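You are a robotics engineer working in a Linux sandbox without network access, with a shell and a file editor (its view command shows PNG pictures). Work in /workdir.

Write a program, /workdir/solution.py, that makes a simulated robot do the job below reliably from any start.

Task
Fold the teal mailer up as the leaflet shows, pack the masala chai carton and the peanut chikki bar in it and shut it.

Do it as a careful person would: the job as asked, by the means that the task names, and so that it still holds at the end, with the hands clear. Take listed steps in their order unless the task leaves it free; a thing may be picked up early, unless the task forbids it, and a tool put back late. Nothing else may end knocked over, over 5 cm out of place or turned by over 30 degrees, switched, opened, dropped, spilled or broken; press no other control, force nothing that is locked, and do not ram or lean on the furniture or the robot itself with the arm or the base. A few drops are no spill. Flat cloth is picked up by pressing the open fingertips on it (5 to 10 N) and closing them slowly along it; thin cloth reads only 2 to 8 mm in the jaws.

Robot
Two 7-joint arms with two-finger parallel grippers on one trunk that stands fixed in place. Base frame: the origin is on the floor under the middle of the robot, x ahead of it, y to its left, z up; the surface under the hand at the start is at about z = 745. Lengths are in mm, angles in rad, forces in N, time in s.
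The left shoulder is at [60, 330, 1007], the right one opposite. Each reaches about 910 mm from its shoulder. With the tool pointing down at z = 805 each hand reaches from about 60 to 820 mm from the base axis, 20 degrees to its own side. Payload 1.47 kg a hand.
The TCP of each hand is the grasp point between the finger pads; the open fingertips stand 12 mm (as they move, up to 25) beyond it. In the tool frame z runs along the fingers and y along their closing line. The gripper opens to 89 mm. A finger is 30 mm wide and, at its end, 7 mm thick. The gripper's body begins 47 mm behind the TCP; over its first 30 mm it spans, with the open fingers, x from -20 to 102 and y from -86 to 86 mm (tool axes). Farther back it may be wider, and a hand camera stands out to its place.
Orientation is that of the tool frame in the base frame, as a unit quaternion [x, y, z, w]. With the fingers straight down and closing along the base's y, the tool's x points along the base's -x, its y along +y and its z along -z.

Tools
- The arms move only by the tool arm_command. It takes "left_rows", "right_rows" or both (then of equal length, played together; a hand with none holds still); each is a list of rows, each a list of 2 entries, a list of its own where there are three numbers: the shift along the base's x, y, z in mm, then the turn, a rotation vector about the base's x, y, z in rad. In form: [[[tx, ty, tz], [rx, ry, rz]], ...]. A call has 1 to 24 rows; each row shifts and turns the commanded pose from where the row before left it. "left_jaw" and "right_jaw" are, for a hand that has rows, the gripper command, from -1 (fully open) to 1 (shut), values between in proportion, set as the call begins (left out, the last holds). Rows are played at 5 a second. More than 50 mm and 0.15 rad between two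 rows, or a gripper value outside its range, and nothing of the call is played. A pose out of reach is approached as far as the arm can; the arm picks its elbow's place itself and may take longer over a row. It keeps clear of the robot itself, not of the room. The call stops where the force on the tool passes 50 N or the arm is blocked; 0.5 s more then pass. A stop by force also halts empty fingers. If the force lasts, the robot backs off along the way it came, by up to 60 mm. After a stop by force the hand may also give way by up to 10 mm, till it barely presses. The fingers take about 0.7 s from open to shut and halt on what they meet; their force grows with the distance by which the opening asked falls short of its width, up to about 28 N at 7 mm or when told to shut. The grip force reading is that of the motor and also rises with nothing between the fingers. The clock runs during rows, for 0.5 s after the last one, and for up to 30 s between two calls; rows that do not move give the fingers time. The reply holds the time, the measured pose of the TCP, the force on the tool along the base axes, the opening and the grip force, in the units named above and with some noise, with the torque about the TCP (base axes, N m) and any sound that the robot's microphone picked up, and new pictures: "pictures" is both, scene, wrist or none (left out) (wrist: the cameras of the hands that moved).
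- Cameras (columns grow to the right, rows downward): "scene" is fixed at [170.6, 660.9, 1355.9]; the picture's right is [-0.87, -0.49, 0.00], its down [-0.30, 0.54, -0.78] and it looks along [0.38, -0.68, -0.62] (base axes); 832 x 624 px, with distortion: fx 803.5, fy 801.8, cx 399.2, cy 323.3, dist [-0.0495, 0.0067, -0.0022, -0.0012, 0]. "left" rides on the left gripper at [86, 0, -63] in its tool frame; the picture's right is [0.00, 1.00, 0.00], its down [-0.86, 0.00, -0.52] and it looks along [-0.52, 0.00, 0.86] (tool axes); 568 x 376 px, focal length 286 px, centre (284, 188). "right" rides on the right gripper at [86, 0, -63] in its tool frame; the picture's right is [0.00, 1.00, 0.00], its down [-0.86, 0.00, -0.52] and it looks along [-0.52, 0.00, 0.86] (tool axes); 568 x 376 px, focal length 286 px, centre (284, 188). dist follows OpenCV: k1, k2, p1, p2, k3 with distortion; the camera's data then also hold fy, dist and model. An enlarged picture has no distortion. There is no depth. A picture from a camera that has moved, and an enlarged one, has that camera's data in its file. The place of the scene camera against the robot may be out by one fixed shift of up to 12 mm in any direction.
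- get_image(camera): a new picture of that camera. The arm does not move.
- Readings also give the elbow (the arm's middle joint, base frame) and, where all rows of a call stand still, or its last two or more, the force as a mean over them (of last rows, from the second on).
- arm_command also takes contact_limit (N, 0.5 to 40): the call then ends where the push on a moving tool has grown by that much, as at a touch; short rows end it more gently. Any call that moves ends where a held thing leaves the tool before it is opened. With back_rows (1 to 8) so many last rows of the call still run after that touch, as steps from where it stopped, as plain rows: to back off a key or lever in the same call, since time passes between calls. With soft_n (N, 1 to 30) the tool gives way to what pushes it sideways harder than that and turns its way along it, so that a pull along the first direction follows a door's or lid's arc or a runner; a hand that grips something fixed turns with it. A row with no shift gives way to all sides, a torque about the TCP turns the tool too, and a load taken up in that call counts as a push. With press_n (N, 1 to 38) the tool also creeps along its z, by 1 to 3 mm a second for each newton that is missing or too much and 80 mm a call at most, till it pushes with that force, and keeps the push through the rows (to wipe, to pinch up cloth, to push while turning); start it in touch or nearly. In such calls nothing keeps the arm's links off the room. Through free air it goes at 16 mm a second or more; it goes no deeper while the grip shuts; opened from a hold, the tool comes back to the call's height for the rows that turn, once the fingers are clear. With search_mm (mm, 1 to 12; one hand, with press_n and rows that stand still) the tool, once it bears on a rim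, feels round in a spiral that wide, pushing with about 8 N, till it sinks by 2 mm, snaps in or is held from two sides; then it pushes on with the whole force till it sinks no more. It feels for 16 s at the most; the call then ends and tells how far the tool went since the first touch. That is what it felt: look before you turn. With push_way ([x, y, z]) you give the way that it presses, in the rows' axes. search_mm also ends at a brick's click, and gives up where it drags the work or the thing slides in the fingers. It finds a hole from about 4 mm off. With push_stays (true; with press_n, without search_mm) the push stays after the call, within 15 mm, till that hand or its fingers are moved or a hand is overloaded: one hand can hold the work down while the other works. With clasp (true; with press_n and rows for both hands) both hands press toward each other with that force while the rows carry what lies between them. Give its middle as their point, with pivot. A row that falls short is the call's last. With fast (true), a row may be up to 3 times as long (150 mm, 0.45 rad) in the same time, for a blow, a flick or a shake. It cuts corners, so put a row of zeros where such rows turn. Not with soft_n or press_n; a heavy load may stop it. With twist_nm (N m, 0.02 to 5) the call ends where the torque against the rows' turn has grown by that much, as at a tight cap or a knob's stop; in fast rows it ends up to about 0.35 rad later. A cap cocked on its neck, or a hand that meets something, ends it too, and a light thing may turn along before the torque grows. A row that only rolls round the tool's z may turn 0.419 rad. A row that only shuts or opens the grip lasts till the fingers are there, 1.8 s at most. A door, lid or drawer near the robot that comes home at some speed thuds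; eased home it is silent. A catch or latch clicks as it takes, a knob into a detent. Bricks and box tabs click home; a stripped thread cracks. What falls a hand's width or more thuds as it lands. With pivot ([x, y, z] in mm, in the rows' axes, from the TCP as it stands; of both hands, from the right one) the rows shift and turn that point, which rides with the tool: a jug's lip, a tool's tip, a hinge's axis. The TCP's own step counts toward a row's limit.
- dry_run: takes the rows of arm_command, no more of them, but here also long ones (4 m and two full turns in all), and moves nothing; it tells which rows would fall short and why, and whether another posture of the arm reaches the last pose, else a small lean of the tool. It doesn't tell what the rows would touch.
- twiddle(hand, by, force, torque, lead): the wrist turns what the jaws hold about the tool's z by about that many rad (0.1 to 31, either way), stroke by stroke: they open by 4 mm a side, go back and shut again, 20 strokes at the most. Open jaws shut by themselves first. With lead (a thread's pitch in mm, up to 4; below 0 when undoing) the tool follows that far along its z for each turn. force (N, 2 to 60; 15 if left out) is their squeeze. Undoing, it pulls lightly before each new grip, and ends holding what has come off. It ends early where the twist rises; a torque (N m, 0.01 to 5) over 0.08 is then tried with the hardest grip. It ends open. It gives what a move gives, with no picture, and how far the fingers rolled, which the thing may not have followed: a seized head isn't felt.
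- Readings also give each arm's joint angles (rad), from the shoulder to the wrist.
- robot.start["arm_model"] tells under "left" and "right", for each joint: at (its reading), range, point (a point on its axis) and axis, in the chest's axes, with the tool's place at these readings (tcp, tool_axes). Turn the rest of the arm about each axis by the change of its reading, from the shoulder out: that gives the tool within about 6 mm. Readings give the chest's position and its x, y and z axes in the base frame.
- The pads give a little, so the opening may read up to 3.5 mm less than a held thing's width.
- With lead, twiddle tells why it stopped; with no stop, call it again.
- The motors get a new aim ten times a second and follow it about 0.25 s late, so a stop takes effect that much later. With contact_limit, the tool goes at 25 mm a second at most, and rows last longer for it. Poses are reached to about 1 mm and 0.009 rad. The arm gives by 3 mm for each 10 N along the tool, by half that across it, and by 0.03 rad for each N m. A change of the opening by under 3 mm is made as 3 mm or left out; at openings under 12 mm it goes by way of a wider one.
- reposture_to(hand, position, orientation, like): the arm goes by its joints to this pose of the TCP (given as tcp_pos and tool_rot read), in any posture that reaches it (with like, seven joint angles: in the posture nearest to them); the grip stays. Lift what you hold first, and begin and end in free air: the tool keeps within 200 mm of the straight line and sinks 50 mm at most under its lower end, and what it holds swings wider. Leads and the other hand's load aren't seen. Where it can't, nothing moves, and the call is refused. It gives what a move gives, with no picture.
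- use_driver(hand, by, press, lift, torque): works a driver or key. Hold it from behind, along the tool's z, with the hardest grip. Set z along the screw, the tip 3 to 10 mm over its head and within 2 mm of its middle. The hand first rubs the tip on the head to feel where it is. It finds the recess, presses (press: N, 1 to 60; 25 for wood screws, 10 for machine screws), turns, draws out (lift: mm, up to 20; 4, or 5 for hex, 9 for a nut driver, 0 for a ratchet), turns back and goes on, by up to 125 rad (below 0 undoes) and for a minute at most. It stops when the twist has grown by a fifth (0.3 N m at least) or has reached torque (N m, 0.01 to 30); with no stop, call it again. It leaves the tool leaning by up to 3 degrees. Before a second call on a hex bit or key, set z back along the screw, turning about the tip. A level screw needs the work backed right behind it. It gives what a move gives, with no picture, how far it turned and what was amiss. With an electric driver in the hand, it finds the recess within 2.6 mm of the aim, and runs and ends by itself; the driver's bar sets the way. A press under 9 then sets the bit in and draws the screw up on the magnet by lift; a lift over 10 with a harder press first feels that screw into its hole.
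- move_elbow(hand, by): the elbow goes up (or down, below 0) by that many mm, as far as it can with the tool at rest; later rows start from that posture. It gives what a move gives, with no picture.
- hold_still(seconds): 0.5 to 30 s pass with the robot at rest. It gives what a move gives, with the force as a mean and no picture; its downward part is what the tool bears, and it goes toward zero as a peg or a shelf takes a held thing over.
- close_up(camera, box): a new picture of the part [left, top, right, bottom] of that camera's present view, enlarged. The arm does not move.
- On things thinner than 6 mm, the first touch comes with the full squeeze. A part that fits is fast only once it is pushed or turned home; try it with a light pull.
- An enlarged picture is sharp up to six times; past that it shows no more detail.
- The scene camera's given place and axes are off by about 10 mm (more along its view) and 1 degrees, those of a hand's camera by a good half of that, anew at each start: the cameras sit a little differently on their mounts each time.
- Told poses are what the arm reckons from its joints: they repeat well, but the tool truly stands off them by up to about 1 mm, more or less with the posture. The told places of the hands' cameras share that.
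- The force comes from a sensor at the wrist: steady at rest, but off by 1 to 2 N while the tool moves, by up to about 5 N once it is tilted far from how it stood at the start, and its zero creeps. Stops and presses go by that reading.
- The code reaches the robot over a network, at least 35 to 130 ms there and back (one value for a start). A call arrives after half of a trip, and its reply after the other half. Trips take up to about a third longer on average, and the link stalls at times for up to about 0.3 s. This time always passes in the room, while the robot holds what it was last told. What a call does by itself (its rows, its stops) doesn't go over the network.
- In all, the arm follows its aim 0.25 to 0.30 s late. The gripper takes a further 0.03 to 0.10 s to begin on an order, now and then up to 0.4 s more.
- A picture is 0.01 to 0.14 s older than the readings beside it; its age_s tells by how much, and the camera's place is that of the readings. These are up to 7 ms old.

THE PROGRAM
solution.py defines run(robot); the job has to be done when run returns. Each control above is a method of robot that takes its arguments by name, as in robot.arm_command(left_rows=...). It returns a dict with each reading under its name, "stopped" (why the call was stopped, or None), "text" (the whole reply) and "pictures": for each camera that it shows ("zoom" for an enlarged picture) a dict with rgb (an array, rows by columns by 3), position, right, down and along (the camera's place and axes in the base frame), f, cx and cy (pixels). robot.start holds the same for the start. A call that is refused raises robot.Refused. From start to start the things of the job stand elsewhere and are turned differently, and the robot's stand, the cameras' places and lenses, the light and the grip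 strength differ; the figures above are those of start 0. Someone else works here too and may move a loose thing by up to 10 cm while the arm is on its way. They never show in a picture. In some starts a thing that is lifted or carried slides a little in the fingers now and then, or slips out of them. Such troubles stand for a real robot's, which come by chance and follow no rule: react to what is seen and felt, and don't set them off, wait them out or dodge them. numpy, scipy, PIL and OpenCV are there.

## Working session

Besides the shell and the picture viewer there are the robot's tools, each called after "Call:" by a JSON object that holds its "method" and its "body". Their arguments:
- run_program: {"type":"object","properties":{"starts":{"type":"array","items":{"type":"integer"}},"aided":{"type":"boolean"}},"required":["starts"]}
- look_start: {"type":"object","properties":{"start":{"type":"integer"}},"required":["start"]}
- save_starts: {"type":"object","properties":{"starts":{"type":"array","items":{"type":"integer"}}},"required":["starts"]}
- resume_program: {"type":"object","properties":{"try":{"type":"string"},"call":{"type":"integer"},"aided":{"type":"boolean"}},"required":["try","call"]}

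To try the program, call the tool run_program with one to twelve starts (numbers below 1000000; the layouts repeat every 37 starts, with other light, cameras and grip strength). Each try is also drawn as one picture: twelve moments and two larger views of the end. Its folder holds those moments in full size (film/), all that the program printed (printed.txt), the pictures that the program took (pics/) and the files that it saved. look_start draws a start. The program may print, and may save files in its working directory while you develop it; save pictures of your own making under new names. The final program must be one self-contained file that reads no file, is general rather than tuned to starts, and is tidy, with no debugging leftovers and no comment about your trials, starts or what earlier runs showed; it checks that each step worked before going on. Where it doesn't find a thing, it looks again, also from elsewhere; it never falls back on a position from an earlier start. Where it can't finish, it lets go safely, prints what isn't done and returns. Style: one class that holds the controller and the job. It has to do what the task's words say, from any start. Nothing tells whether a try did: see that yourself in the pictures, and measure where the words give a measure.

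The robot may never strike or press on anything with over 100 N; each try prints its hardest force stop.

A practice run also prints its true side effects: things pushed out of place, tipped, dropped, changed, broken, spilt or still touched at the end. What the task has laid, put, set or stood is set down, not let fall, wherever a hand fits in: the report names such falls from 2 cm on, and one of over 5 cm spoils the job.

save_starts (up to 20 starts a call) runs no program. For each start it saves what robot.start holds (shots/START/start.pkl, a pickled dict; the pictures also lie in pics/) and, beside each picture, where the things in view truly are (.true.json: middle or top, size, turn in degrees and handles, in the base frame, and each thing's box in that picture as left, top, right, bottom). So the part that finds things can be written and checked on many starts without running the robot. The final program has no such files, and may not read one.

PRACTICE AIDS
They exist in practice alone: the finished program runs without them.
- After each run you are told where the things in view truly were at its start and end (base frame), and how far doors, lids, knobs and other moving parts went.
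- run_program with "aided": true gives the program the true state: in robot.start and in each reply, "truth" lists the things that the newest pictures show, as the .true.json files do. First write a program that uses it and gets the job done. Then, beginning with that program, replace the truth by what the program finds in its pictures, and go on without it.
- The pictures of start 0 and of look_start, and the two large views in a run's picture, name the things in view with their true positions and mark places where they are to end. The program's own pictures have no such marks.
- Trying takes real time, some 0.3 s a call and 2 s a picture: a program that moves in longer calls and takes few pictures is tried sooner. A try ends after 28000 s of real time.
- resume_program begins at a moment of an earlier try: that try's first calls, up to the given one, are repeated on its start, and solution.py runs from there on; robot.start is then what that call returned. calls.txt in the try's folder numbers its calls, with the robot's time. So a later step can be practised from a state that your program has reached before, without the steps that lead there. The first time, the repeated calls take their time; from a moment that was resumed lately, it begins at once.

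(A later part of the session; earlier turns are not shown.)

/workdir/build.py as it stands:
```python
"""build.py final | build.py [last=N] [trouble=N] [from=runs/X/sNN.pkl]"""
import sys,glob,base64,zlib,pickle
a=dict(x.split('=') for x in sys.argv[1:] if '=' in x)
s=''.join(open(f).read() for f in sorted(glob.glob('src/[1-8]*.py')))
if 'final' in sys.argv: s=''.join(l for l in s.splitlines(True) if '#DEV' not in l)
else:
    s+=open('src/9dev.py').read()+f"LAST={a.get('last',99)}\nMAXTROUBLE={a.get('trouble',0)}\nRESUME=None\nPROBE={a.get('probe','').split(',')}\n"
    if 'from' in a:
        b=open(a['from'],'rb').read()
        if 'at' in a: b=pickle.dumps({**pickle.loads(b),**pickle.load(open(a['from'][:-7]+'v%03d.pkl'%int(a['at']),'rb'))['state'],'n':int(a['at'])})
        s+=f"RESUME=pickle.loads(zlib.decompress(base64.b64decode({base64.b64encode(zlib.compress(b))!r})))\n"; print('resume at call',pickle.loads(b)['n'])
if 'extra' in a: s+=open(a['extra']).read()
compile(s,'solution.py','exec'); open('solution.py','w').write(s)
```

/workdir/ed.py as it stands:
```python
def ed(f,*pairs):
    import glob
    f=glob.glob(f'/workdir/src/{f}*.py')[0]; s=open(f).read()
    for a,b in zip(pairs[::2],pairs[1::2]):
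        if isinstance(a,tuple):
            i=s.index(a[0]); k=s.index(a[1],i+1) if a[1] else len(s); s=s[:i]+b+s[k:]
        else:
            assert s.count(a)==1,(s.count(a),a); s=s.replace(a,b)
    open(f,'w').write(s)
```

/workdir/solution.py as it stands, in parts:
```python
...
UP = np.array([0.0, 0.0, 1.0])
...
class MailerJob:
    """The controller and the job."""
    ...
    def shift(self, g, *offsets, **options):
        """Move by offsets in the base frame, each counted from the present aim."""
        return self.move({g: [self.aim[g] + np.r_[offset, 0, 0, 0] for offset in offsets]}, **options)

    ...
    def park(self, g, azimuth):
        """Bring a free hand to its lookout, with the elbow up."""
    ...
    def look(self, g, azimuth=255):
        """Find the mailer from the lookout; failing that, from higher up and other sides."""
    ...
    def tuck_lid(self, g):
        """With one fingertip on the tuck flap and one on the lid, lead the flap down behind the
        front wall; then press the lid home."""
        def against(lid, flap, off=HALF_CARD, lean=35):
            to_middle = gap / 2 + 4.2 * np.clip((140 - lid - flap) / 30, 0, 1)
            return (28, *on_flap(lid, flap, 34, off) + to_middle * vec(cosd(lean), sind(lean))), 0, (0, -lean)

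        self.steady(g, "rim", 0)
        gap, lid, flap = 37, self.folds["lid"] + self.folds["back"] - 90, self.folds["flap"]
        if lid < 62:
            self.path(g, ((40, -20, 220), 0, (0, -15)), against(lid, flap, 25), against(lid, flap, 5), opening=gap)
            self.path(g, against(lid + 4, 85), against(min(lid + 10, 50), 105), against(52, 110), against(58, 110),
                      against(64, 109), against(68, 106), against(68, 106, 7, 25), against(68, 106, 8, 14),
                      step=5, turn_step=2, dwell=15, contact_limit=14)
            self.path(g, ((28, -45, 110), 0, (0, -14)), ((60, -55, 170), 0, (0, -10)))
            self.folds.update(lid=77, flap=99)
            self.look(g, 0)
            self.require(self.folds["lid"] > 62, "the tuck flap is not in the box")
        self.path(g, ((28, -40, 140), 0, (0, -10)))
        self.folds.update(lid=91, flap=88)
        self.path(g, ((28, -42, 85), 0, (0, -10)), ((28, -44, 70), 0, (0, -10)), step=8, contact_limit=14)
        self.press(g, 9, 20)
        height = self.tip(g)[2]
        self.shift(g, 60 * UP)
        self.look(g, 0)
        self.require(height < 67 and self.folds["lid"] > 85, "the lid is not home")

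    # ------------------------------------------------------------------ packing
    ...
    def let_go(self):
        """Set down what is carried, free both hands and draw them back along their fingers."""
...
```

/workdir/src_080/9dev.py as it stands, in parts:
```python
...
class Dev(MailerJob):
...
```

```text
truly, parts that move: teal mailer right inner wall turns from 90 (shut) to 0 (open) degrees: 0 at the start, 0 to 108.7 on the way, 93.7 at the end; teal mailer right wall top turns from 90 (shut) to 0 (open) degrees: 0 at the start, -0.4 to 99.3 on the way, 85.6 at the end; teal mailer right outer wall turns from 90 (shut) to 0 (open) degrees: -0 at the start, -0.1 to 90.4 on the way, 89.6 at the end; teal mailer right front ear turns from 90 (shut) to 0 (open) degrees: -0 at the start, -25.1 to 162.5 on the way, 89.5 at the end; teal mailer right back ear turns from 90 (shut) to 0 (open) degrees: 0 at the start, -50.8 to 159.4 on the way, 89.5 at the end; teal mailer left inner wall turns from 90 (shut) to 0 (open) degrees: 0 at the start, 0 to 108.5 on the way, 92.3 at the end; teal mailer left wall top turns from 90 (shut) to 0 (open) degrees: 0 at the start, -0.3 to 99.2 on the way, 87 at the end; teal mailer left outer wall turns from 90 (shut) to 0 (open) degrees: -0 at the start, -0 to 90.4 on the way, 89.6 at the end
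The mailer is folded, packed and shut.

start 1003: the program ran to its end; ended at 615 s after 310 calls; force stops 0; side effects: none; picture: runs/080_start1003/film.png
truly, at the start (base frame, mm): teal mailer middle [551.0, -55.0, 746.0], turned -68.0 degrees; masala chai carton middle [615.0, 310.0, 755.0], turned 63.0 degrees; teal mailer inside top [554.0, -54.0, 748.0], turned -68.0 degrees; peanut chikki bar middle [641.0, -349.0, 753.0], turned -93.0 degrees; press cap middle [482.0, -567.0, 793.0], turned 2.0 degrees; press piston middle [511.0, -661.0, 760.0], turned 2.0 degrees; gram flour dough middle [536.0, -770.0, 781.0], turned 2.0 degrees; steel gathiya die middle [547.0, -480.0, 767.0], turned 2.0 degrees; dough saucer middle [536.0, -770.0, 749.0], turned 2.0 degrees; die rest middle [593.0, -478.0, 755.0], turned -88.0 degrees; brass sev die middle [639.0, -476.0, 767.0], turned 2.0 degrees
truly, at the end (base frame, mm): teal mailer middle [490.0, -4.0, 746.0], turned -87.0 degrees; masala chai carton middle [485.0, 26.0, 758.0], turned 94.0 degrees; teal mailer inside top [494.0, -4.0, 748.0], turned -87.0 degrees; peanut chikki bar middle [491.0, -40.0, 756.0], turned 93.0 degrees; teal mailer left wall top middle [485.0, 86.0, 810.0], turned to 85.2 degrees (shut 90.0, open 0.0); teal mailer left lid wing middle [487.0, 76.0, 784.0], turned to 96.1 degrees (shut 90.0, open 0.0); teal mailer left outer wall middle [485.0, 90.0, 778.0], turned to 89.6 degrees (shut 90.0, open 0.0); teal mailer left inner wall middle [485.0, 82.0, 779.0], turned to 94.1 degrees (shut 90.0, open 0.0); teal mailer lid middle [491.0, -4.0, 807.0], turned to 91.4 degrees (shut 90.0, open 0.0); teal mailer front wall middle [433.0, -7.0, 778.0],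 turned to 89.4 degrees (shut 90.0, open 0.0); teal mailer tuck flap middle [436.0, -7.0, 777.0], turned to 88.2 degrees (shut 90.0, open 0.0); teal mailer back wall middle [546.0, -1.0, 778.0], turned to 91.0 degrees (shut 90.0, open 0.0); teal mailer right wall top middle [495.0, -94.0, 810.0], turned to 85.3 degrees (shut 90.0, open 0.0); teal mailer right lid wing middle [495.0, -84.0, 784.0], turned to 94.4 degrees (shut 90.0, open 0.0); teal mailer right inner wall middle [495.0, -90.0, 779.0], turned to 94.0 degrees (shut 90.0, open 0.0); teal mailer right front ear middle [463.0, -95.0, 777.0], turned to 89.5 degrees (shut 90.0, open 0.0)
truly, parts that move: teal mailer front wall turns from 90 (shut) to 0 (open) degrees: 0 at the start, 0 to 145.7 on the way, 89.4 at the end; teal mailer right front ear turns from 90 (shut) to 0 (open) degrees: -0 at the start, -25.5 to 164.4 on the way, 89.5 at the end; teal mailer left front ear turns from 90 (shut) to 0 (open) degrees: -0 at the start, -25.5 to 162.1 on the way, 89.7 at the end; teal mailer right outer wall turns from 90 (shut) to 0 (open) degrees: -0 at the start, -0.3 to 90.4 on the way, 89.6 at the end; teal mailer right wall top turns from 90 (shut) to 0 (open) degrees: 0 at the start, -0.2 to 98.7 on the way, 85.3 at the end; teal mailer right inner wall turns from 90 (shut) to 0 (open) degrees: 0 at the start, 0 to 109.3 on the way, 94 at the end; teal mailer left outer wall turns from 90 (shut) to 0 (open) degrees: -0 at the start, -0 to 90.4 on the way, 89.6 at the end; teal mailer back wall turns from 90 (shut) to 0 (open) degrees: -0 at the start, -0 to 150.8 on the way, 91 at the end
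The mailer is folded, packed and shut.

start 1004: the program ran to its end; ended at 596 s after 312 calls; force stops 0; side effects: none; picture: runs/080_start1004/film.png
truly, at the start (base frame, mm): teal mailer middle [576.0, 81.0, 746.0], turned -2.0 degrees; masala chai carton middle [397.0, 399.0, 755.0], turned 147.0 degrees; teal mailer inside top [576.0, 85.0, 748.0], turned -2.0 degrees; peanut chikki bar middle [741.0, -54.0, 753.0], turned -80.0 degrees; teal mailer left lid wing middle [476.0, 259.0, 746.0], turned to 0.0 degrees (shut 90.0, open 0.0); teal mailer left back ear middle [464.0, 171.0, 746.0], turned to 0.0 degrees (shut 90.0, open 0.0); teal mailer lid middle [581.0, 256.0, 746.0], turned to -0.0 degrees (shut 90.0, open 0.0); teal mailer back wall middle [579.0, 170.0, 746.0], turned to -0.0 degrees (shut 90.0, open 0.0); teal mailer tuck flap middle [584.0, 338.0, 746.0], turned to -0.0 degrees (shut 90.0, open 0.0); teal mailer left outer wall middle [451.0, 85.0, 746.0], turned to -0.0 degrees (shut 90.0, open 0.0); teal mailer left wall top middle [416.0, 86.0, 746.0], turned to -0.0 degrees (shut 90.0, open 0.0); teal mailer left inner wall middle [382.0, 87.0, 746.0], turned to 0.0 degrees (shut 90.0, open 0.0); press cap middle [543.0, -439.0, 793.0], turned 11.0 degrees; teal mailer right lid wing middle [686.0, 253.0, 746.0], turned to 0.0 degrees (shut 90.0, open 0.0); teal mailer left front ear middle [459.0, -2.0, 746.0], turned to -0.0 degrees (shut 90.0, open 0.0); teal mailer right back ear middle [693.0, 165.0, 746.0], turned to 0.0 degrees (shut 90.0, open 0.0)
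truly, at the end (base frame, mm): teal mailer middle [456.0, 32.0, 746.0], turned -76.0 degrees; teal mailer right wall top middle [477.0, -56.0, 810.0], turned to 86.2 degrees (shut 90.0, open 0.0); teal mailer right lid wing middle [476.0, -45.0, 784.0], turned to 97.7 degrees (shut 90.0, open 0.0); teal mailer right outer wall middle [478.0, -59.0, 778.0], turned to 89.6 degrees (shut 90.0, open 0.0); teal mailer right inner wall middle [476.0, -52.0, 779.0], turned to 93.1 degrees (shut 90.0, open 0.0); teal mailer lid middle [456.0, 32.0, 807.0], turned to 91.4 degrees (shut 90.0, open 0.0); teal mailer front wall middle [400.0, 18.0, 778.0], turned to 89.4 degrees (shut 90.0, open 0.0); teal mailer tuck flap middle [403.0, 19.0, 777.0], turned to 88.1 degrees (shut 90.0, open 0.0); teal mailer back wall middle [510.0, 45.0, 778.0], turned to 90.9 degrees (shut 90.0, open 0.0); teal mailer left wall top middle [434.0, 119.0, 810.0], turned to 84.7 degrees (shut 90.0, open 0.0); teal mailer left lid wing middle [437.0, 110.0, 784.0], turned to 93.5 degrees (shut 90.0, open 0.0); teal mailer left inner wall middle [435.0, 115.0, 779.0], turned to 94.6 degrees (shut 90.0, open 0.0); teal mailer left outer wall middle [433.0, 122.0, 778.0], turned to 89.6 degrees (shut 90.0, open 0.0); steel gathiya die middle [594.0, -342.0, 767.0], turned 11.0 degrees; die rest middle [639.0, -333.0, 755.0], turned -79.0 degrees; brass sev die middle [684.0, -324.0, 767.0], turned 11.0 degrees
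truly, parts that move: teal mailer left lid wing turns from 90 (shut) to 0 (open) degrees: 0 at the start, -0.1 to 162.3 on the way, 93.5 at the end; teal mailer left back ear turns from 90 (shut) to 0 (open) degrees: 0 at the start, -47.4 to 164.4 on the way, 89.5 at the end; teal mailer lid turns from 90 (shut) to 0 (open) degrees: -0 at the start, -7 to 91.5 on the way, 91.4 at the end; teal mailer back wall turns from 90 (shut) to 0 (open) degrees: -0 at the start, -0 to 153.2 on the way, 90.9 at the end; teal mailer tuck flap turns from 90 (shut) to 0 (open) degrees: -0 at the start, -1.2 to 117.4 on the way, 88.1 at the end; teal mailer left outer wall turns from 90 (shut) to 0 (open) degrees: -0 at the start, -0 to 90.4 on the way, 89.6 at the end; teal mailer left wall top turns from 90 (shut) to 0 (open) degrees: -0 at the start, -0 to 99.1 on the way, 84.7 at the end; teal mailer left inner wall turns from 90 (shut) to 0 (open) degrees: 0 at the start, 0 to 108.8 on the way, 94.6 at the end
The mailer is folded, packed and shut.

start 1005: the program ran to its end; ended at 607 s after 313 calls; force stops 0; side effects: none; picture: runs/080_start1005/film.png
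truly, at the start (base frame, mm): teal mailer middle [558.0, -160.0, 746.0], turned -173.0 degrees; masala chai carton middle [577.0, 68.0, 755.0], turned 52.0 degrees; teal mailer inside top [558.0, -164.0, 748.0], turned -173.0 degrees; peanut chikki bar middle [512.0, -495.0, 753.0], turned 137.0 degrees; teal mailer right lid wing middle [475.0, -347.0, 746.0], turned to 0.0 degrees (shut 90.0, open 0.0); teal mailer tuck flap middle [590.0, -415.0, 746.0], turned to -0.0 degrees (shut 90.0, open 0.0); steel gathiya die middle [447.0, -631.0, 767.0], turned -9.0 degrees; teal mailer lid middle [580.0, -333.0, 746.0], turned to -0.0 degrees (shut 90.0, open 0.0); teal mailer right front ear middle [433.0, -89.0, 746.0], turned to -0.0 degrees (shut 90.0, open 0.0); brass sev die middle [537.0, -645.0, 767.0], turned -9.0 degrees; teal mailer right back ear middle [455.0, -260.0, 746.0], turned to 0.0 degrees (shut 90.0, open 0.0); die rest middle [492.0, -638.0, 755.0], turned -99.0 degrees; teal mailer back wall middle [569.0, -248.0, 746.0], turned to -0.0 degrees (shut 90.0, open 0.0); teal mailer front wall middle [547.0, -73.0, 746.0], turned to 0.0 degrees (shut 90.0, open 0.0); press cap middle [365.0, -704.0, 793.0], turned -9.0 degrees; teal mailer right outer wall middle [434.0, -176.0, 746.0], turned to -0.0 degrees (shut 90.0, open 0.0)
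truly, at the end (base frame, mm): teal mailer middle [453.0, -185.0, 746.0], turned -103.0 degrees; masala chai carton middle [458.0, -153.0, 758.0], turned -103.0 degrees; teal mailer inside top [457.0, -186.0, 748.0], turned -103.0 degrees; peanut chikki bar middle [447.0, -218.0, 756.0], turned -103.0 degrees; teal mailer left wall top middle [473.0, -97.0, 810.0], turned to 82.9 degrees (shut 90.0, open 0.0); teal mailer left lid wing middle [472.0, -108.0, 784.0], turned to 97.6 degrees (shut 90.0, open 0.0); teal mailer left outer wall middle [474.0, -94.0, 778.0], turned to 89.6 degrees (shut 90.0, open 0.0); teal mailer left inner wall middle [473.0, -101.0, 779.0], turned to 96.4 degrees (shut 90.0, open 0.0); teal mailer lid middle [454.0, -185.0, 807.0], turned to 91.4 degrees (shut 90.0, open 0.0); teal mailer front wall middle [398.0, -172.0, 778.0], turned to 89.4 degrees (shut 90.0, open 0.0); teal mailer tuck flap middle [401.0, -173.0, 777.0], turned to 88.1 degrees (shut 90.0, open 0.0); teal mailer back wall middle [508.0, -197.0, 778.0], turned to 91.0 degrees (shut 90.0, open 0.0); teal mailer right wall top middle [433.0, -273.0, 810.0], turned to 83.9 degrees (shut 90.0, open 0.0); teal mailer right lid wing middle [437.0, -262.0, 784.0], turned to 96.5 degrees (shut 90.0, open 0.0); teal mailer right inner wall middle [434.0, -269.0, 779.0], turned to 95.4 degrees (shut 90.0, open 0.0); teal mailer right front ear middle [402.0, -266.0, 777.0], turned to 89.5 degrees (shut 90.0, open 0.0)
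truly, parts that move: teal mailer right lid wing turns from 90 (shut) to 0 (open) degrees: 0 at the start, -0.3 to 166.7 on the way, 96.5 at the end; teal mailer tuck flap turns from 90 (shut) to 0 (open) degrees: -0 at the start, -0.9 to 115.6 on the way, 88.1 at the end; teal mailer lid turns from 90 (shut) to 0 (open) degrees: -0 at the start, -6.4 to 91.5 on the way, 91.4 at the end; teal mailer right front ear turns from 90 (shut) to 0 (open) degrees: -0 at the start, -26.9 to 162.2 on the way, 89.5 at the end; teal mailer right back ear turns from 90 (shut) to 0 (open) degrees: 0 at the start, -45.6 to 168 on the way, 89.5 at the end; teal mailer back wall turns from 90 (shut) to 0 (open) degrees: -0 at the start, -0 to 152.7 on the way, 91 at the end; teal mailer front wall turns from 90 (shut) to 0 (open) degrees: 0 at the start, 0 to 146.2 on the way, 89.4 at the end; teal mailer right outer wall turns from 90 (shut) to 0 (open) degrees: -0 at the start, -0 to 90.5 on the way, 89.6 at the end
The mailer is folded, packed and shut.

start 1006: the program ran to its end; ended at 582 s after 308 calls; force stops 0; side effects: none; picture: runs/080_start1006/film.png
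truly, at the start (base frame, mm): teal mailer middle [573.0, 71.0, 746.0], turned -86.0 degrees; masala chai carton middle [653.0, 342.0, 755.0], turned 38.0 degrees; teal mailer inside top [577.0, 72.0, 748.0], turned -86.0 degrees; peanut chikki bar middle [643.0, -303.0, 753.0], turned 165.0 degrees; teal mailer right inner wall middle [585.0, -122.0, 746.0], turned to 0.0 degrees (shut 90.0, open 0.0); teal mailer right wall top middle [583.0, -88.0, 746.0], turned to 0.0 degrees (shut 90.0, open 0.0); teal mailer left front ear middle [479.0, 180.0, 746.0], turned to -0.0 degrees (shut 90.0, open 0.0); teal mailer right outer wall middle [581.0, -53.0, 746.0], turned to -0.0 degrees (shut 90.0, open 0.0); steel gathiya die middle [636.0, -444.0, 767.0], turned 6.0 degrees; teal mailer right front ear middle [494.0, -49.0, 746.0], turned to -0.0 degrees (shut 90.0, open 0.0); teal mailer front wall middle [485.0, 66.0, 746.0], turned to 0.0 degrees (shut 90.0, open 0.0); teal mailer left outer wall middle [565.0, 196.0, 746.0], turned to -0.0 degrees (shut 90.0, open 0.0); teal mailer right back ear middle [667.0, -38.0, 746.0], turned to 0.0 degrees (shut 90.0, open 0.0); teal mailer left wall top middle [562.0, 231.0, 746.0], turned to 0.0 degrees (shut 90.0, open 0.0); teal mailer left inner wall middle [560.0, 265.0, 746.0], turned to 0.0 degrees (shut 90.0, open 0.0); die rest middle [682.0, -438.0, 755.0], turned -84.0 degrees
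truly, at the end (base frame, mm): teal mailer right wall top middle [536.0, -88.0, 810.0], turned to 83.2 degrees (shut 90.0, open 0.0); teal mailer right lid wing middle [535.0, -78.0, 784.0], turned to 95.2 degrees (shut 90.0, open 0.0); teal mailer right outer wall middle [536.0, -91.0, 778.0], turned to 89.6 degrees (shut 90.0, open 0.0); teal mailer right inner wall middle [535.0, -84.0, 779.0], turned to 96.1 degrees (shut 90.0, open 0.0); teal mailer lid middle [521.0, 1.0, 807.0], turned to 91.4 degrees (shut 90.0, open 0.0); teal mailer front wall middle [465.0, -8.0, 778.0], turned to 89.4 degrees (shut 90.0, open 0.0); teal mailer tuck flap middle [468.0, -8.0, 777.0], turned to 88.2 degrees (shut 90.0, open 0.0); teal mailer back wall middle [576.0, 10.0, 778.0], turned to 91.0 degrees (shut 90.0, open 0.0); teal mailer left wall top middle [506.0, 90.0, 810.0], turned to 85.4 degrees (shut 90.0, open 0.0); teal mailer left lid wing middle [509.0, 81.0, 784.0], turned to 93.1 degrees (shut 90.0, open 0.0); teal mailer left inner wall middle [507.0, 86.0, 779.0], turned to 93.9 degrees (shut 90.0, open 0.0); teal mailer left outer wall middle [505.0, 93.0, 778.0], turned to 89.6 degrees (shut 90.0, open 0.0); steel gathiya die middle [636.0, -444.0, 767.0], turned 6.0 degrees; die rest middle [682.0, -438.0, 755.0], turned -84.0 degrees; brass sev die middle [727.0, -433.0, 767.0], turned 6.0 degrees; press cap middle [577.0, -536.0, 793.0], turned 6.0 degrees
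truly, parts that move: teal mailer right inner wall turns from 90 (shut) to 0 (open) degrees: 0 at the start, 0 to 108.9 on the way, 96.1 at the end; teal mailer right wall top turns from 90 (shut) to 0 (open) degrees: 0 at the start, 0 to 98.7 on the way, 83.2 at the end; teal mailer left front ear turns from 90 (shut) to 0 (open) degrees: -0 at the start, -21.8 to 161.4 on the way, 89.5 at the end; teal mailer right outer wall turns from 90 (shut) to 0 (open) degrees: -0 at the start, -0.1 to 90.4 on the way, 89.6 at the end; teal mailer right front ear turns from 90 (shut) to 0 (open) degrees: -0 at the start, -21.8 to 162.2 on the way, 89.6 at the end; teal mailer front wall turns from 90 (shut) to 0 (open) degrees: 0 at the start, 0 to 144.4 on the way, 89.4 at the end; teal mailer left outer wall turns from 90 (shut) to 0 (open) degrees: -0 at the start, -0 to 90.4 on the way, 89.6 at the end; teal mailer right back ear turns from 90 (shut) to 0 (open) degrees: 0 at the start, -35.3 to 159.1 on the way, 89.5 at the end
The mailer is folded, packed and shut.

start 1007: the program ran to its end; ended at 656 s after 328 calls; force stops 0; side effects: none; picture: runs/080_start1007/film.png
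truly, at the start (base frame, mm): teal mailer middle [525.0, -143.0, 746.0], turned -81.0 degrees; masala chai carton middle [672.0, 97.0, 755.0], turned 68.0 degrees; teal mailer inside top [529.0, -143.0, 748.0], turned -81.0 degrees; peanut chikki bar middle [392.0, -536.0, 753.0], turned 92.0 degrees; teal mailer right inner wall middle [556.0, -335.0, 746.0], turned to 0.0 degrees (shut 90.0, open 0.0); teal mailer right wall top middle [550.0, -301.0, 746.0], turned to 0.0 degrees (shut 90.0, open 0.0); teal mailer right outer wall middle [545.0, -267.0, 746.0], turned to -0.0 degrees (shut 90.0, open 0.0); teal mailer right front ear middle [458.0, -270.0, 746.0], turned to -0.0 degrees (shut 90.0, open 0.0); steel gathiya die middle [445.0, -632.0, 767.0], turned -11.0 degrees; brass sev die middle [536.0, -650.0, 767.0], turned -11.0 degrees; die rest middle [491.0, -641.0, 755.0], turned -101.0 degrees; teal mailer right back ear middle [629.0, -243.0, 746.0], turned to 0.0 degrees (shut 90.0, open 0.0); teal mailer left front ear middle [422.0, -43.0, 746.0], turned to -0.0 degrees (shut 90.0, open 0.0); teal mailer left inner wall middle [495.0, 49.0, 746.0], turned to 0.0 degrees (shut 90.0, open 0.0); teal mailer left wall top middle [500.0, 15.0, 746.0], turned to 0.0 degrees (shut 90.0, open 0.0); teal mailer front wall middle [439.0, -157.0, 746.0], turned to 0.0 degrees (shut 90.0, open 0.0)
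truly, at the end (base frame, mm): teal mailer middle [492.0, -62.0, 746.0], turned -104.0 degrees; masala chai carton middle [496.0, -38.0, 758.0], turned -104.0 degrees; teal mailer inside top [496.0, -63.0, 748.0], turned -104.0 degrees; peanut chikki bar middle [481.0, -94.0, 756.0], turned 76.0 degrees; teal mailer left wall top middle [513.0, 26.0, 810.0], turned to 84.3 degrees (shut 90.0, open 0.0); teal mailer left lid wing middle [512.0, 15.0, 784.0], turned to 96.8 degrees (shut 90.0, open 0.0); teal mailer left outer wall middle [514.0, 29.0, 778.0], turned to 89.6 degrees (shut 90.0, open 0.0); teal mailer left inner wall middle [512.0, 22.0, 779.0], turned to 95.0 degrees (shut 90.0, open 0.0); teal mailer lid middle [492.0, -62.0, 807.0], turned to 91.4 degrees (shut 90.0, open 0.0); teal mailer front wall middle [436.0, -49.0, 778.0], turned to 89.4 degrees (shut 90.0, open 0.0); teal mailer tuck flap middle [439.0, -49.0, 777.0], turned to 88.1 degrees (shut 90.0, open 0.0); teal mailer back wall middle [546.0, -75.0, 778.0], turned to 90.9 degrees (shut 90.0, open 0.0); teal mailer right wall top middle [470.0, -150.0, 810.0], turned to 86.1 degrees (shut 90.0, open 0.0); teal mailer right lid wing middle [474.0, -140.0, 784.0], turned to 95.2 degrees (shut 90.0, open 0.0); teal mailer right inner wall middle [471.0, -146.0, 779.0], turned to 93.2 degrees (shut 90.0, open 0.0); teal mailer right front ear middle [439.0, -142.0, 777.0], turned to 89.5 degrees (shut 90.0, open 0.0)
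truly, parts that move: teal mailer right inner wall turns from 90 (shut) to 0 (open) degrees: 0 at the start, 0 to 108.8 on the way, 93.2 at the end; teal mailer right wall top turns from 90 (shut) to 0 (open) degrees: 0 at the start, 0 to 99.1 on the way, 86.1 at the end; teal mailer right outer wall turns from 90 (shut) to 0 (open) degrees: -0 at the start, -0 to 90.5 on the way, 89.6 at the end; teal mailer right front ear turns from 90 (shut) to 0 (open) degrees: -0 at the start, -24.7 to 161.7 on the way, 89.5 at the end; teal mailer right back ear turns from 90 (shut) to 0 (open) degrees: 0 at the start, -37.3 to 167.4 on the way, 89.5 at the end; teal mailer left front ear turns from 90 (shut) to 0 (open) degrees: -0 at the start, -24.7 to 162.1 on the way, 89.6 at the end; teal mailer left inner wall turns from 90 (shut) to 0 (open) degrees: 0 at the start, 0 to 109.3 on the way, 95 at the end; teal mailer left wall top turns from 90 (shut) to 0 (open) degrees: 0 at the start, 0 to 99 on the way, 84.3 at the end
Trouble in packing the peanut chikki bar: the peanut chikki bar slipped out of the fingers.
The mailer is folded, packed and shut.

start 1008: the program ran to its end; ended at 657 s after 343 calls; force stops 0; side effects: none; picture: runs/080_start1008/film.png
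truly, at the start (base frame, mm): teal mailer middle [630.0, 253.0, 746.0], turned 129.0 degrees; masala chai carton middle [363.0, 408.0, 755.0], turned -151.0 degrees; teal mailer inside top [627.0, 251.0, 748.0], turned 129.0 degrees; peanut chikki bar middle [594.0, -68.0, 753.0], turned -72.0 degrees; teal mailer tuck flap middle [430.0, 92.0, 746.0], turned to -0.0 degrees (shut 90.0, open 0.0); teal mailer left lid wing middle [560.0, 62.0, 746.0], turned to 0.0 degrees (shut 90.0, open 0.0); teal mailer lid middle [494.0, 144.0, 746.0], turned to -0.0 degrees (shut 90.0, open 0.0); teal mailer left back ear middle [634.0, 109.0, 746.0], turned to 0.0 degrees (shut 90.0, open 0.0); teal mailer back wall middle [561.0, 198.0, 746.0], turned to -0.0 degrees (shut 90.0, open 0.0); teal mailer right lid wing middle [428.0, 226.0, 746.0], turned to 0.0 degrees (shut 90.0, open 0.0); steel gathiya die middle [610.0, -340.0, 767.0], turned 14.0 degrees; teal mailer left outer wall middle [708.0, 156.0, 746.0], turned to -0.0 degrees (shut 90.0, open 0.0); teal mailer left wall top middle [730.0, 129.0, 746.0], turned to 0.0 degrees (shut 90.0, open 0.0); teal mailer left inner wall middle [752.0, 102.0, 746.0], turned to 0.0 degrees (shut 90.0, open 0.0); die rest middle [655.0, -329.0, 755.0], turned -76.0 degrees; brass sev die middle [700.0, -318.0, 767.0], turned 14.0 degrees
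truly, at the end (base frame, mm): teal mailer right wall top middle [467.0, 14.0, 810.0], turned to 85.8 degrees (shut 90.0, open 0.0); teal mailer right lid wing middle [466.0, 24.0, 784.0], turned to 93.9 degrees (shut 90.0, open 0.0); teal mailer right outer wall middle [468.0, 11.0, 778.0], turned to 89.6 degrees (shut 90.0, open 0.0); teal mailer right inner wall middle [466.0, 18.0, 779.0], turned to 93.5 degrees (shut 90.0, open 0.0); teal mailer lid middle [448.0, 102.0, 807.0], turned to 91.5 degrees (shut 90.0, open 0.0); teal mailer front wall middle [392.0, 89.0, 778.0], turned to 89.4 degrees (shut 90.0, open 0.0); teal mailer tuck flap middle [395.0, 90.0, 777.0], turned to 88.1 degrees (shut 90.0, open 0.0); teal mailer back wall middle [502.0, 115.0, 778.0], turned to 90.9 degrees (shut 90.0, open 0.0); teal mailer left wall top middle [427.0, 190.0, 810.0], turned to 86.8 degrees (shut 90.0, open 0.0); teal mailer left lid wing middle [430.0, 181.0, 784.0], turned to 93.5 degrees (shut 90.0, open 0.0); teal mailer left outer wall middle [426.0, 193.0, 778.0], turned to 89.6 degrees (shut 90.0, open 0.0); steel gathiya die middle [610.0, -340.0, 767.0], turned 14.0 degrees; die rest middle [655.0, -329.0, 755.0], turned -76.0 degrees; brass sev die middle [700.0, -318.0, 767.0], turned 14.0 degrees
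truly, parts that move: teal mailer tuck flap turns from 90 (shut) to 0 (open) degrees: -0 at the start, -0.2 to 117.1 on the way, 88.1 at the end; teal mailer left lid wing turns from 90 (shut) to 0 (open) degrees: 0 at the start, 0 to 161.2 on the way, 93.5 at the end; teal mailer lid turns from 90 (shut) to 0 (open) degrees: -0 at the start, -7.1 to 91.5 on the way, 91.5 at the end; teal mailer left back ear turns from 90 (shut) to 0 (open) degrees: 0 at the start, -46.4 to 160.1 on the way, 89.5 at the end; teal mailer back wall turns from 90 (shut) to 0 (open) degrees: -0 at the start, -0 to 152.9 on the way, 90.9 at the end; teal mailer right lid wing turns from 90 (shut) to 0 (open) degrees: 0 at the start, 0 to 165.1 on the way, 93.9 at the end; teal mailer left outer wall turns from 90 (shut) to 0 (open) degrees: -0 at the start, -0 to 90.4 on the way, 89.6 at the end; teal mailer left wall top turns from 90 (shut) to 0 (open) degrees: 0 at the start, 0 to 99.4 on the way, 86.8 at the end
Trouble in packing the peanut chikki bar: the peanut chikki bar slipped out of the fingers.
The mailer is folded, packed and shut.

start 1009: the program ran to its end; ended at 627 s after 331 calls; force stops 0; side effects: none; picture: runs/080_start1009/film.png
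truly, at the start (base frame, mm): teal mailer middle [490.0, -145.0, 746.0], turned 23.0 degrees; masala chai carton middle [648.0, 185.0, 755.0], turned -177.0 degrees; teal mailer inside top [488.0, -141.0, 748.0], turned 23.0 degrees; peanut chikki bar middle [654.0, -408.0, 753.0], turned 127.0 degrees; teal mailer left front ear middle [417.0, -269.0, 746.0], turned to -0.0 degrees (shut 90.0, open 0.0); teal mailer right lid wing middle [520.0, 57.0, 746.0], turned to 0.0 degrees (shut 90.0, open 0.0); teal mailer lid middle [423.0, 17.0, 746.0], turned to -0.0 degrees (shut 90.0, open 0.0); teal mailer tuck flap middle [391.0, 93.0, 746.0], turned to -0.0 degrees (shut 90.0, open 0.0); teal mailer front wall middle [524.0, -226.0, 746.0], turned to 0.0 degrees (shut 90.0, open 0.0); teal mailer back wall middle [456.0, -63.0, 746.0], turned to -0.0 degrees (shut 90.0, open 0.0); teal mailer left outer wall middle [375.0, -193.0, 746.0], turned to -0.0 degrees (shut 90.0, open 0.0); teal mailer right back ear middle [563.0, -20.0, 746.0], turned to 0.0 degrees (shut 90.0, open 0.0); teal mailer left wall top middle [342.0, -206.0, 746.0], turned to -0.0 degrees (shut 90.0, open 0.0); teal mailer left lid wing middle [326.0, -24.0, 746.0], turned to 0.0 degrees (shut 90.0, open 0.0); teal mailer left inner wall middle [311.0, -219.0, 746.0], turned to -0.0 degrees (shut 90.0, open 0.0); teal mailer left back ear middle [351.0, -109.0, 746.0], turned to 0.0 degrees (shut 90.0, open 0.0)
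truly, at the end (base frame, mm): teal mailer middle [484.0, -12.0, 746.0], turned -102.0 degrees; masala chai carton middle [489.0, 13.0, 758.0], turned 78.0 degrees; teal mailer inside top [488.0, -13.0, 748.0], turned -102.0 degrees; peanut chikki bar middle [476.0, -44.0, 756.0], turned 78.0 degrees; teal mailer left wall top middle [503.0, 76.0, 810.0], turned to 84.3 degrees (shut 90.0, open 0.0); teal mailer left lid wing middle [502.0, 67.0, 784.0], turned to 93.7 degrees (shut 90.0, open 0.0); teal mailer left outer wall middle [504.0, 80.0, 778.0], turned to 89.6 degrees (shut 90.0, open 0.0); teal mailer left inner wall middle [502.0, 73.0, 779.0], turned to 95.0 degrees (shut 90.0, open 0.0); teal mailer lid middle [485.0, -12.0, 807.0], turned to 91.4 degrees (shut 90.0, open 0.0); teal mailer front wall middle [429.0, 0.0, 778.0], turned to 89.4 degrees (shut 90.0, open 0.0); teal mailer tuck flap middle [432.0, -1.0, 777.0], turned to 88.1 degrees (shut 90.0, open 0.0); teal mailer back wall middle [539.0, -23.0, 778.0], turned to 90.9 degrees (shut 90.0, open 0.0); teal mailer right wall top middle [466.0, -100.0, 810.0], turned to 85.1 degrees (shut 90.0, open 0.0); teal mailer right lid wing middle [469.0, -91.0, 784.0], turned to 93.7 degrees (shut 90.0, open 0.0); teal mailer right inner wall middle [466.0, -96.0, 779.0], turned to 94.2 degrees (shut 90.0, open 0.0); teal mailer right front ear middle [435.0, -93.0, 777.0], turned to 89.5 degrees (shut 90.0, open 0.0)
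truly, parts that move: teal mailer left front ear turns from 90 (shut) to 0 (open) degrees: -0 at the start, -27.6 to 164.4 on the way, 89.8 at the end; teal mailer right lid wing turns from 90 (shut) to 0 (open) degrees: 0 at the start, -0.3 to 161.4 on the way, 93.7 at the end; teal mailer lid turns from 90 (shut) to 0 (open) degrees: -0 at the start, -7.4 to 91.5 on the way, 91.4 at the end; teal mailer tuck flap turns from 90 (shut) to 0 (open) degrees: -0 at the start, -0.5 to 116.3 on the way, 88.1 at the end; teal mailer front wall turns from 90 (shut) to 0 (open) degrees: 0 at the start, 0 to 146.4 on the way, 89.4 at the end; teal mailer back wall turns from 90 (shut) to 0 (open) degrees: -0 at the start, -0 to 151.9 on the way, 90.9 at the end; teal mailer left outer wall turns from 90 (shut) to 0 (open) degrees: -0 at the start, -0.5 to 90.4 on the way, 89.6 at the end; teal mailer right back ear turns from 90 (shut) to 0 (open) degrees: 0 at the start, -42.3 to 169 on the way, 89.5 at the end
The mailer is folded, packed and shut.

start 1010: the program ran to its end; ended at 588 s after 305 calls; force stops 0; side effects: none; picture: runs/080_start1010/film.png
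truly, at the start (base frame, mm): teal mailer middle [475.0, -18.0, 746.0], turned -109.0 degrees; masala chai carton middle [479.0, 277.0, 755.0], turned -63.0 degrees; teal mailer inside top [479.0, -19.0, 748.0], turned -109.0 degrees; peanut chikki bar middle [570.0, -272.0, 753.0], turned -136.0 degrees; teal mailer right inner wall middle [412.0, -201.0, 746.0], turned to 0.0 degrees (shut 90.0, open 0.0); teal mailer right wall top middle [423.0, -169.0, 746.0], turned to 0.0 degrees (shut 90.0, open 0.0); teal mailer left front ear middle [430.0, 119.0, 746.0], turned to -0.0 degrees (shut 90.0, open 0.0); teal mailer right back ear middle [519.0, -154.0, 746.0], turned to 0.0 degrees (shut 90.0, open 0.0); teal mailer right outer wall middle [434.0, -136.0, 746.0], turned to -0.0 degrees (shut 90.0, open 0.0); teal mailer left wall top middle [527.0, 134.0, 746.0], turned to 0.0 degrees (shut 90.0, open 0.0); teal mailer left outer wall middle [515.0, 101.0, 746.0], turned to -0.0 degrees (shut 90.0, open 0.0); teal mailer left inner wall middle [538.0, 166.0, 746.0], turned to 0.0 degrees (shut 90.0, open 0.0); teal mailer right lid wing middle [606.0, -174.0, 746.0], turned to 0.0 degrees (shut 90.0, open 0.0); teal mailer front wall middle [392.0, 11.0, 746.0], turned to 0.0 degrees (shut 90.0, open 0.0); teal mailer right front ear middle [355.0, -98.0, 746.0], turned to -0.0 degrees (shut 90.0, open 0.0); teal mailer left back ear middle [594.0, 63.0, 746.0], turned to 0.0 degrees (shut 90.0, open 0.0)
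truly, at the end (base frame, mm): teal mailer middle [494.0, 1.0, 746.0], turned -102.0 degrees; teal mailer right wall top middle [476.0, -87.0, 810.0], turned to 85.0 degrees (shut 90.0, open 0.0); teal mailer right lid wing middle [479.0, -77.0, 784.0], turned to 97.0 degrees (shut 90.0, open 0.0); teal mailer right outer wall middle [475.0, -91.0, 778.0], turned to 89.6 degrees (shut 90.0, open 0.0); teal mailer right inner wall middle [477.0, -84.0, 779.0], turned to 94.3 degrees (shut 90.0, open 0.0); teal mailer lid middle [495.0, 1.0, 807.0], turned to 91.4 degrees (shut 90.0, open 0.0); teal mailer front wall middle [439.0, 13.0, 778.0], turned to 89.4 degrees (shut 90.0, open 0.0); teal mailer tuck flap middle [442.0, 12.0, 777.0], turned to 88.1 degrees (shut 90.0, open 0.0); teal mailer back wall middle [549.0, -11.0, 778.0], turned to 90.9 degrees (shut 90.0, open 0.0); teal mailer left wall top middle [513.0, 89.0, 810.0], turned to 83.6 degrees (shut 90.0, open 0.0); teal mailer left lid wing middle [512.0, 80.0, 784.0], turned to 93.4 degrees (shut 90.0, open 0.0); teal mailer left inner wall middle [512.0, 85.0, 779.0], turned to 95.8 degrees (shut 90.0, open 0.0); teal mailer left outer wall middle [514.0, 92.0, 778.0], turned to 89.6 degrees (shut 90.0, open 0.0); die rest middle [414.0, -509.0, 755.0], turned -103.0 degrees; brass sev die middle [458.0, -519.0, 767.0], turned -13.0 degrees
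truly, parts that move: teal mailer right inner wall turns from 90 (shut) to 0 (open) degrees: 0 at the start, 0 to 108.9 on the way, 94.3 at the end; teal mailer right wall top turns from 90 (shut) to 0 (open) degrees: 0 at the start, 0 to 99.1 on the way, 85 at the end; teal mailer left front ear turns from 90 (shut) to 0 (open) degrees: -0 at the start, -26.9 to 162.7 on the way, 89.5 at the end; teal mailer right back ear turns from 90 (shut) to 0 (open) degrees: 0 at the start, -48.6 to 167.6 on the way, 89.5 at the end; teal mailer right outer wall turns from 90 (shut) to 0 (open) degrees: -0 at the start, -0 to 90.5 on the way, 89.6 at the end; teal mailer left wall top turns from 90 (shut) to 0 (open) degrees: 0 at the start, -0.3 to 99.3 on the way, 83.6 at the end; teal mailer left outer wall turns from 90 (shut) to 0 (open) degrees: -0 at the start, -1 to 90.4 on the way, 89.6 at the end; teal mailer left inner wall turns from 90 (shut) to 0 (open) degrees: 0 at the start, 0 to 108.3 on the way, 95.8 at the end
The mailer is folded, packed and shut.

start 1011: the program ran to its end; ended at 609 s after 311 calls; force stops 0; side effects: none; picture: runs/080_start1011/film.png
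truly, at the start (base frame, mm): teal mailer middle [501.0, -71.0, 746.0], turned -88.0 degrees; masala chai carton middle [713.0, 207.0, 755.0], turned -19.0 degrees; teal mailer inside top [505.0, -70.0, 748.0], turned -88.0 degrees; peanut chikki bar middle [578.0, -376.0, 753.0], turned 127.0 degrees; teal mailer right inner wall middle [508.0, -265.0, 746.0], turned to 0.0 degrees (shut 90.0, open 0.0); teal mailer right wall top middle [507.0, -230.0, 746.0], turned to 0.0 degrees (shut 90.0, open 0.0); teal mailer right outer wall middle [506.0, -196.0, 746.0], turned to -0.0 degrees (shut 90.0, open 0.0); teal mailer right front ear middle [419.0, -189.0, 746.0], turned to -0.0 degrees (shut 90.0, open 0.0); teal mailer right back ear middle [592.0, -182.0, 746.0], turned to 0.0 degrees (shut 90.0, open 0.0); steel gathiya die middle [478.0, -568.0, 767.0], turned 0.0 degrees; brass sev die middle [570.0, -568.0, 767.0], turned 0.0 degrees; die rest middle [524.0, -568.0, 755.0], turned -90.0 degrees; teal mailer right lid wing middle [680.0, -169.0, 747.0], turned to 0.0 degrees (shut 90.0, open 0.0); teal mailer front wall middle [413.0, -74.0, 746.0], turned to 0.0 degrees (shut 90.0, open 0.0); teal mailer back wall middle [589.0, -67.0, 746.0], turned to -0.0 degrees (shut 90.0, open 0.0); press cap middle [409.0, -654.0, 793.0], turned 0.0 degrees
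truly, at the end (base frame, mm): teal mailer middle [481.0, -1.0, 746.0], turned -86.0 degrees; teal mailer right wall top middle [487.0, -91.0, 810.0], turned to 85.5 degrees (shut 90.0, open 0.0); teal mailer right lid wing middle [487.0, -79.0, 784.0], turned to 97.4 degrees (shut 90.0, open 0.0); teal mailer right outer wall middle [487.0, -94.0, 778.0], turned to 89.6 degrees (shut 90.0, open 0.0); teal mailer right inner wall middle [487.0, -87.0, 779.0], turned to 93.9 degrees (shut 90.0, open 0.0); teal mailer lid middle [482.0, -1.0, 807.0], turned to 91.4 degrees (shut 90.0, open 0.0); teal mailer front wall middle [424.0, -4.0, 778.0], turned to 89.4 degrees (shut 90.0, open 0.0); teal mailer tuck flap middle [427.0, -4.0, 777.0], turned to 88.1 degrees (shut 90.0, open 0.0); teal mailer back wall middle [537.0, 3.0, 778.0], turned to 90.9 degrees (shut 90.0, open 0.0); teal mailer left wall top middle [475.0, 89.0, 810.0], turned to 85.4 degrees (shut 90.0, open 0.0); teal mailer left lid wing middle [477.0, 78.0, 784.0], turned to 97.3 degrees (shut 90.0, open 0.0); teal mailer left inner wall middle [475.0, 86.0, 779.0], turned to 93.9 degrees (shut 90.0, open 0.0); teal mailer left outer wall middle [475.0, 93.0, 778.0], turned to 89.6 degrees (shut 90.0, open 0.0); leaflet middle [882.0, -127.0, 878.0], turned -96.0 degrees
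truly, parts that move: teal mailer right inner wall turns from 90 (shut) to 0 (open) degrees: 0 at the start, 0 to 108.8 on the way, 93.9 at the end; teal mailer right wall top turns from 90 (shut) to 0 (open) degrees: 0 at the start, -0.3 to 99.2 on the way, 85.5 at the end; teal mailer right outer wall turns from 90 (shut) to 0 (open) degrees: -0 at the start, -0.7 to 90.5 on the way, 89.6 at the end; teal mailer right front ear turns from 90 (shut) to 0 (open) degrees: -0 at the start, -24.4 to 162.9 on the way, 89.7 at the end; teal mailer right back ear turns from 90 (shut) to 0 (open) degrees: 0 at the start, -42.5 to 159.1 on the way, 89.5 at the end; teal mailer right lid wing turns from 90 (shut) to 0 (open) degrees: 0 at the start, 0 to 168.4 on the way, 97.4 at the end; teal mailer front wall turns from 90 (shut) to 0 (open) degrees: 0 at the start, 0 to 145.3 on the way, 89.4 at the end; teal mailer back wall turns from 90 (shut) to 0 (open) degrees: -0 at the start, -0 to 151.9 on the way, 90.9 at the end
The mailer is folded, packed and shut.
```

```bash
cd /workdir; cmp solution.py runs/080_start1000/solution.py && echo same; ls runs/080_start1000/pics/*.png | tail -22 | xargs -n1 basename | tr '\n' ' '; echo; ls runs/080_start1000/film; ls runs/080_start1000
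```

```text
same
249_right.png 254_right.png 260_left.png 264_left.png 266_left.png 271_right.png 274_left.png 276_left.png 277_left.png 284_left.png 287_right.png 297_right.png 298_right.png 306_right.png 309_right.png 314_left.png 322_left.png 325_left.png 333_left.png 336_left.png 344_left.png 351_left.png 
00_0s.png
01_25s.png
02_50s.png
03_80s.png
04_109s.png
05_143s.png
06_180s.png
07_235s.png
08_293s.png
09_388s.png
10_490s.png
11_590s.png
calls.txt
film
film.png
pics
printed.txt
solution.py
```

View /workdir/runs/080_start1008/film.png

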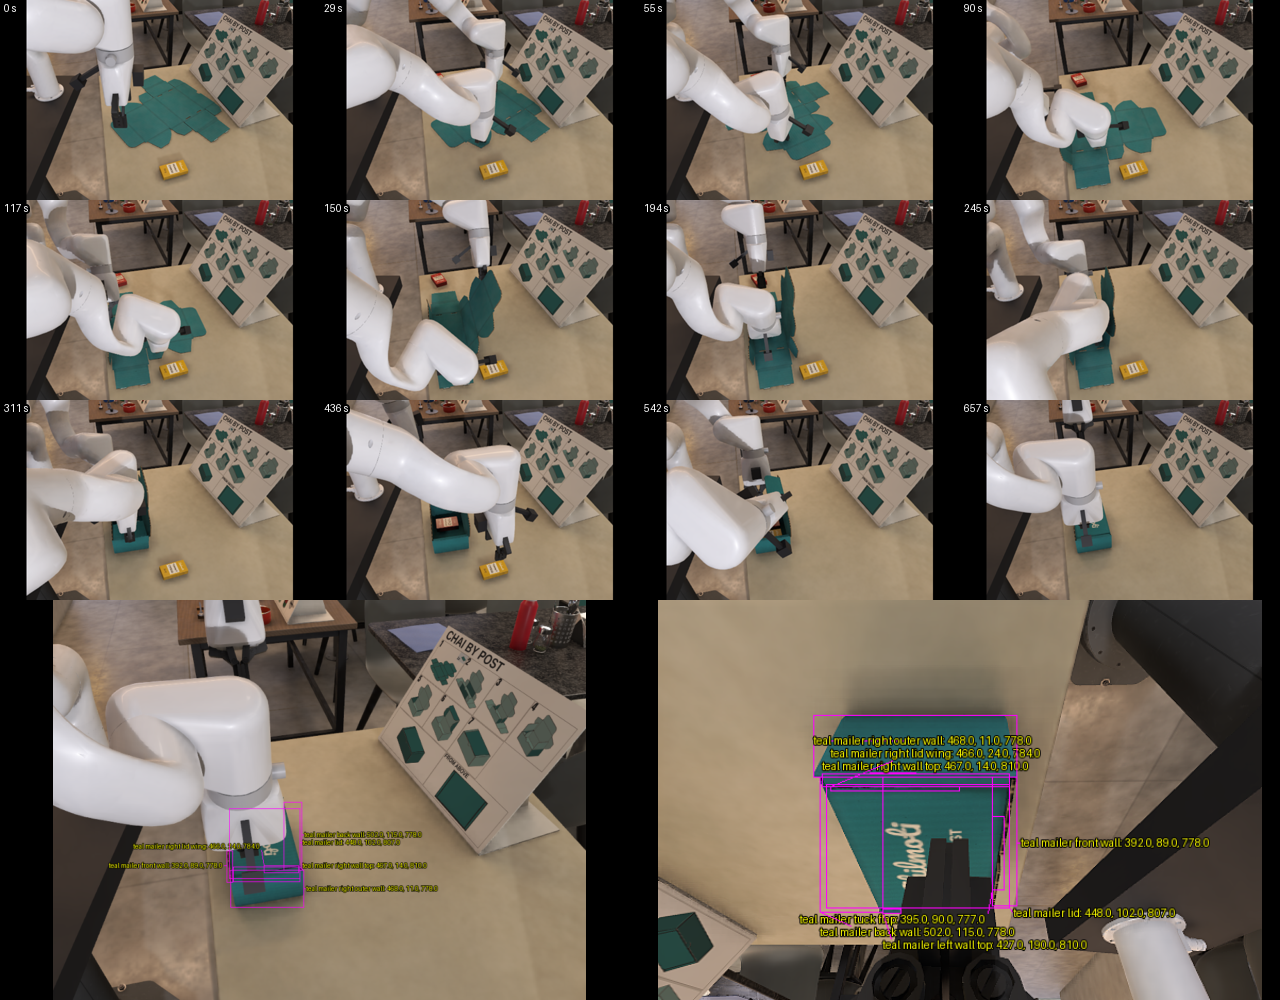

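```bash
cd /workdir && cat > inside.py <<'E'
import glob,sys,cv2,numpy as np
ims=[]
for d in sorted(glob.glob(f'runs/{sys.argv[1]}_*')):
    P=sorted(glob.glob(d+'/pics/*.png'))
    pair=[cv2.resize(cv2.imread(P[i]),(240,159)) for i in (-14,-1)]
    im=np.hstack(pair); cv2.putText(im,d.split('start')[1],(4,16),0,.55,(0,255,255),2); ims.append(im)
while len(ims)%3: ims.append(ims[0]*0)
cv2.imwrite('v/a.png',np.vstack([np.hstack(ims[i:i+3]) for i in range(0,len(ims),3)]))
E
python3 inside.py 080
```

```text
(no output)
```

View /workdir/v/a.png

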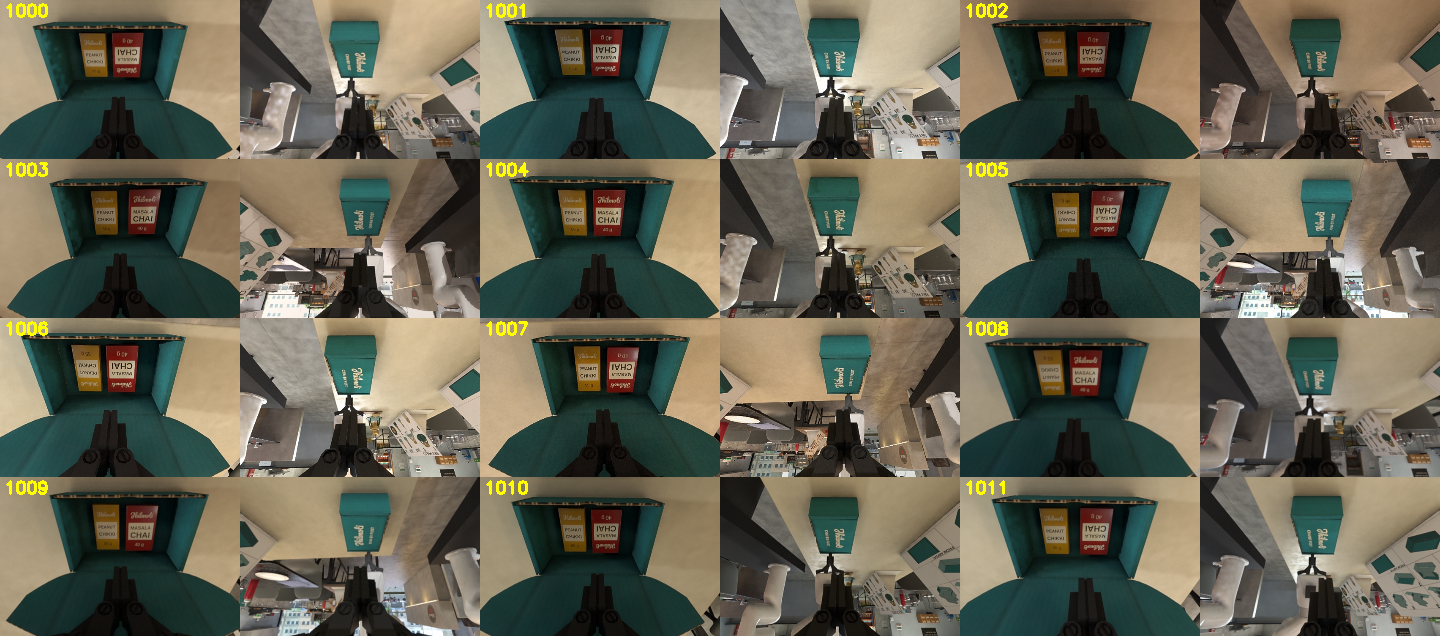

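```bash
cd /workdir && cp solution.py good_080.py && python3 - <<'E'
from ed import ed
ed('6','''        self.shift(g, 60 * UP)
        self.look(g, 0)
''','''        self.shift(g, 60 * UP)
        self.park(g, 0)
        self.look(-g, 0)
''','''front wall; then press the lid home."""''','''front wall; then press the lid home and see that it stays so with both hands clear."""')
ed('8','''        self.let_go()
        print("The mailer''','''        print("The mailer''')
E
cat > x_put.py <<'E'
_bring = MailerJob.bring_over_box
def _once(s, g, name, done=[]):
    _bring(s, g, name)
    if name not in done:
        done.append(name); raise RuntimeError('test of put_back')
Dev.bring_over_box = _once
E
python3 build.py from=runs/077_start102/s11.pkl trouble=4 extra=x_put.py
```

```text
resume at call 182  File "<stdin>", line 9
    print("The mailer''','''        print("The mailer''')
                                                     ^
SyntaxError: unterminated triple-quoted string literal (detected at line 9)
```

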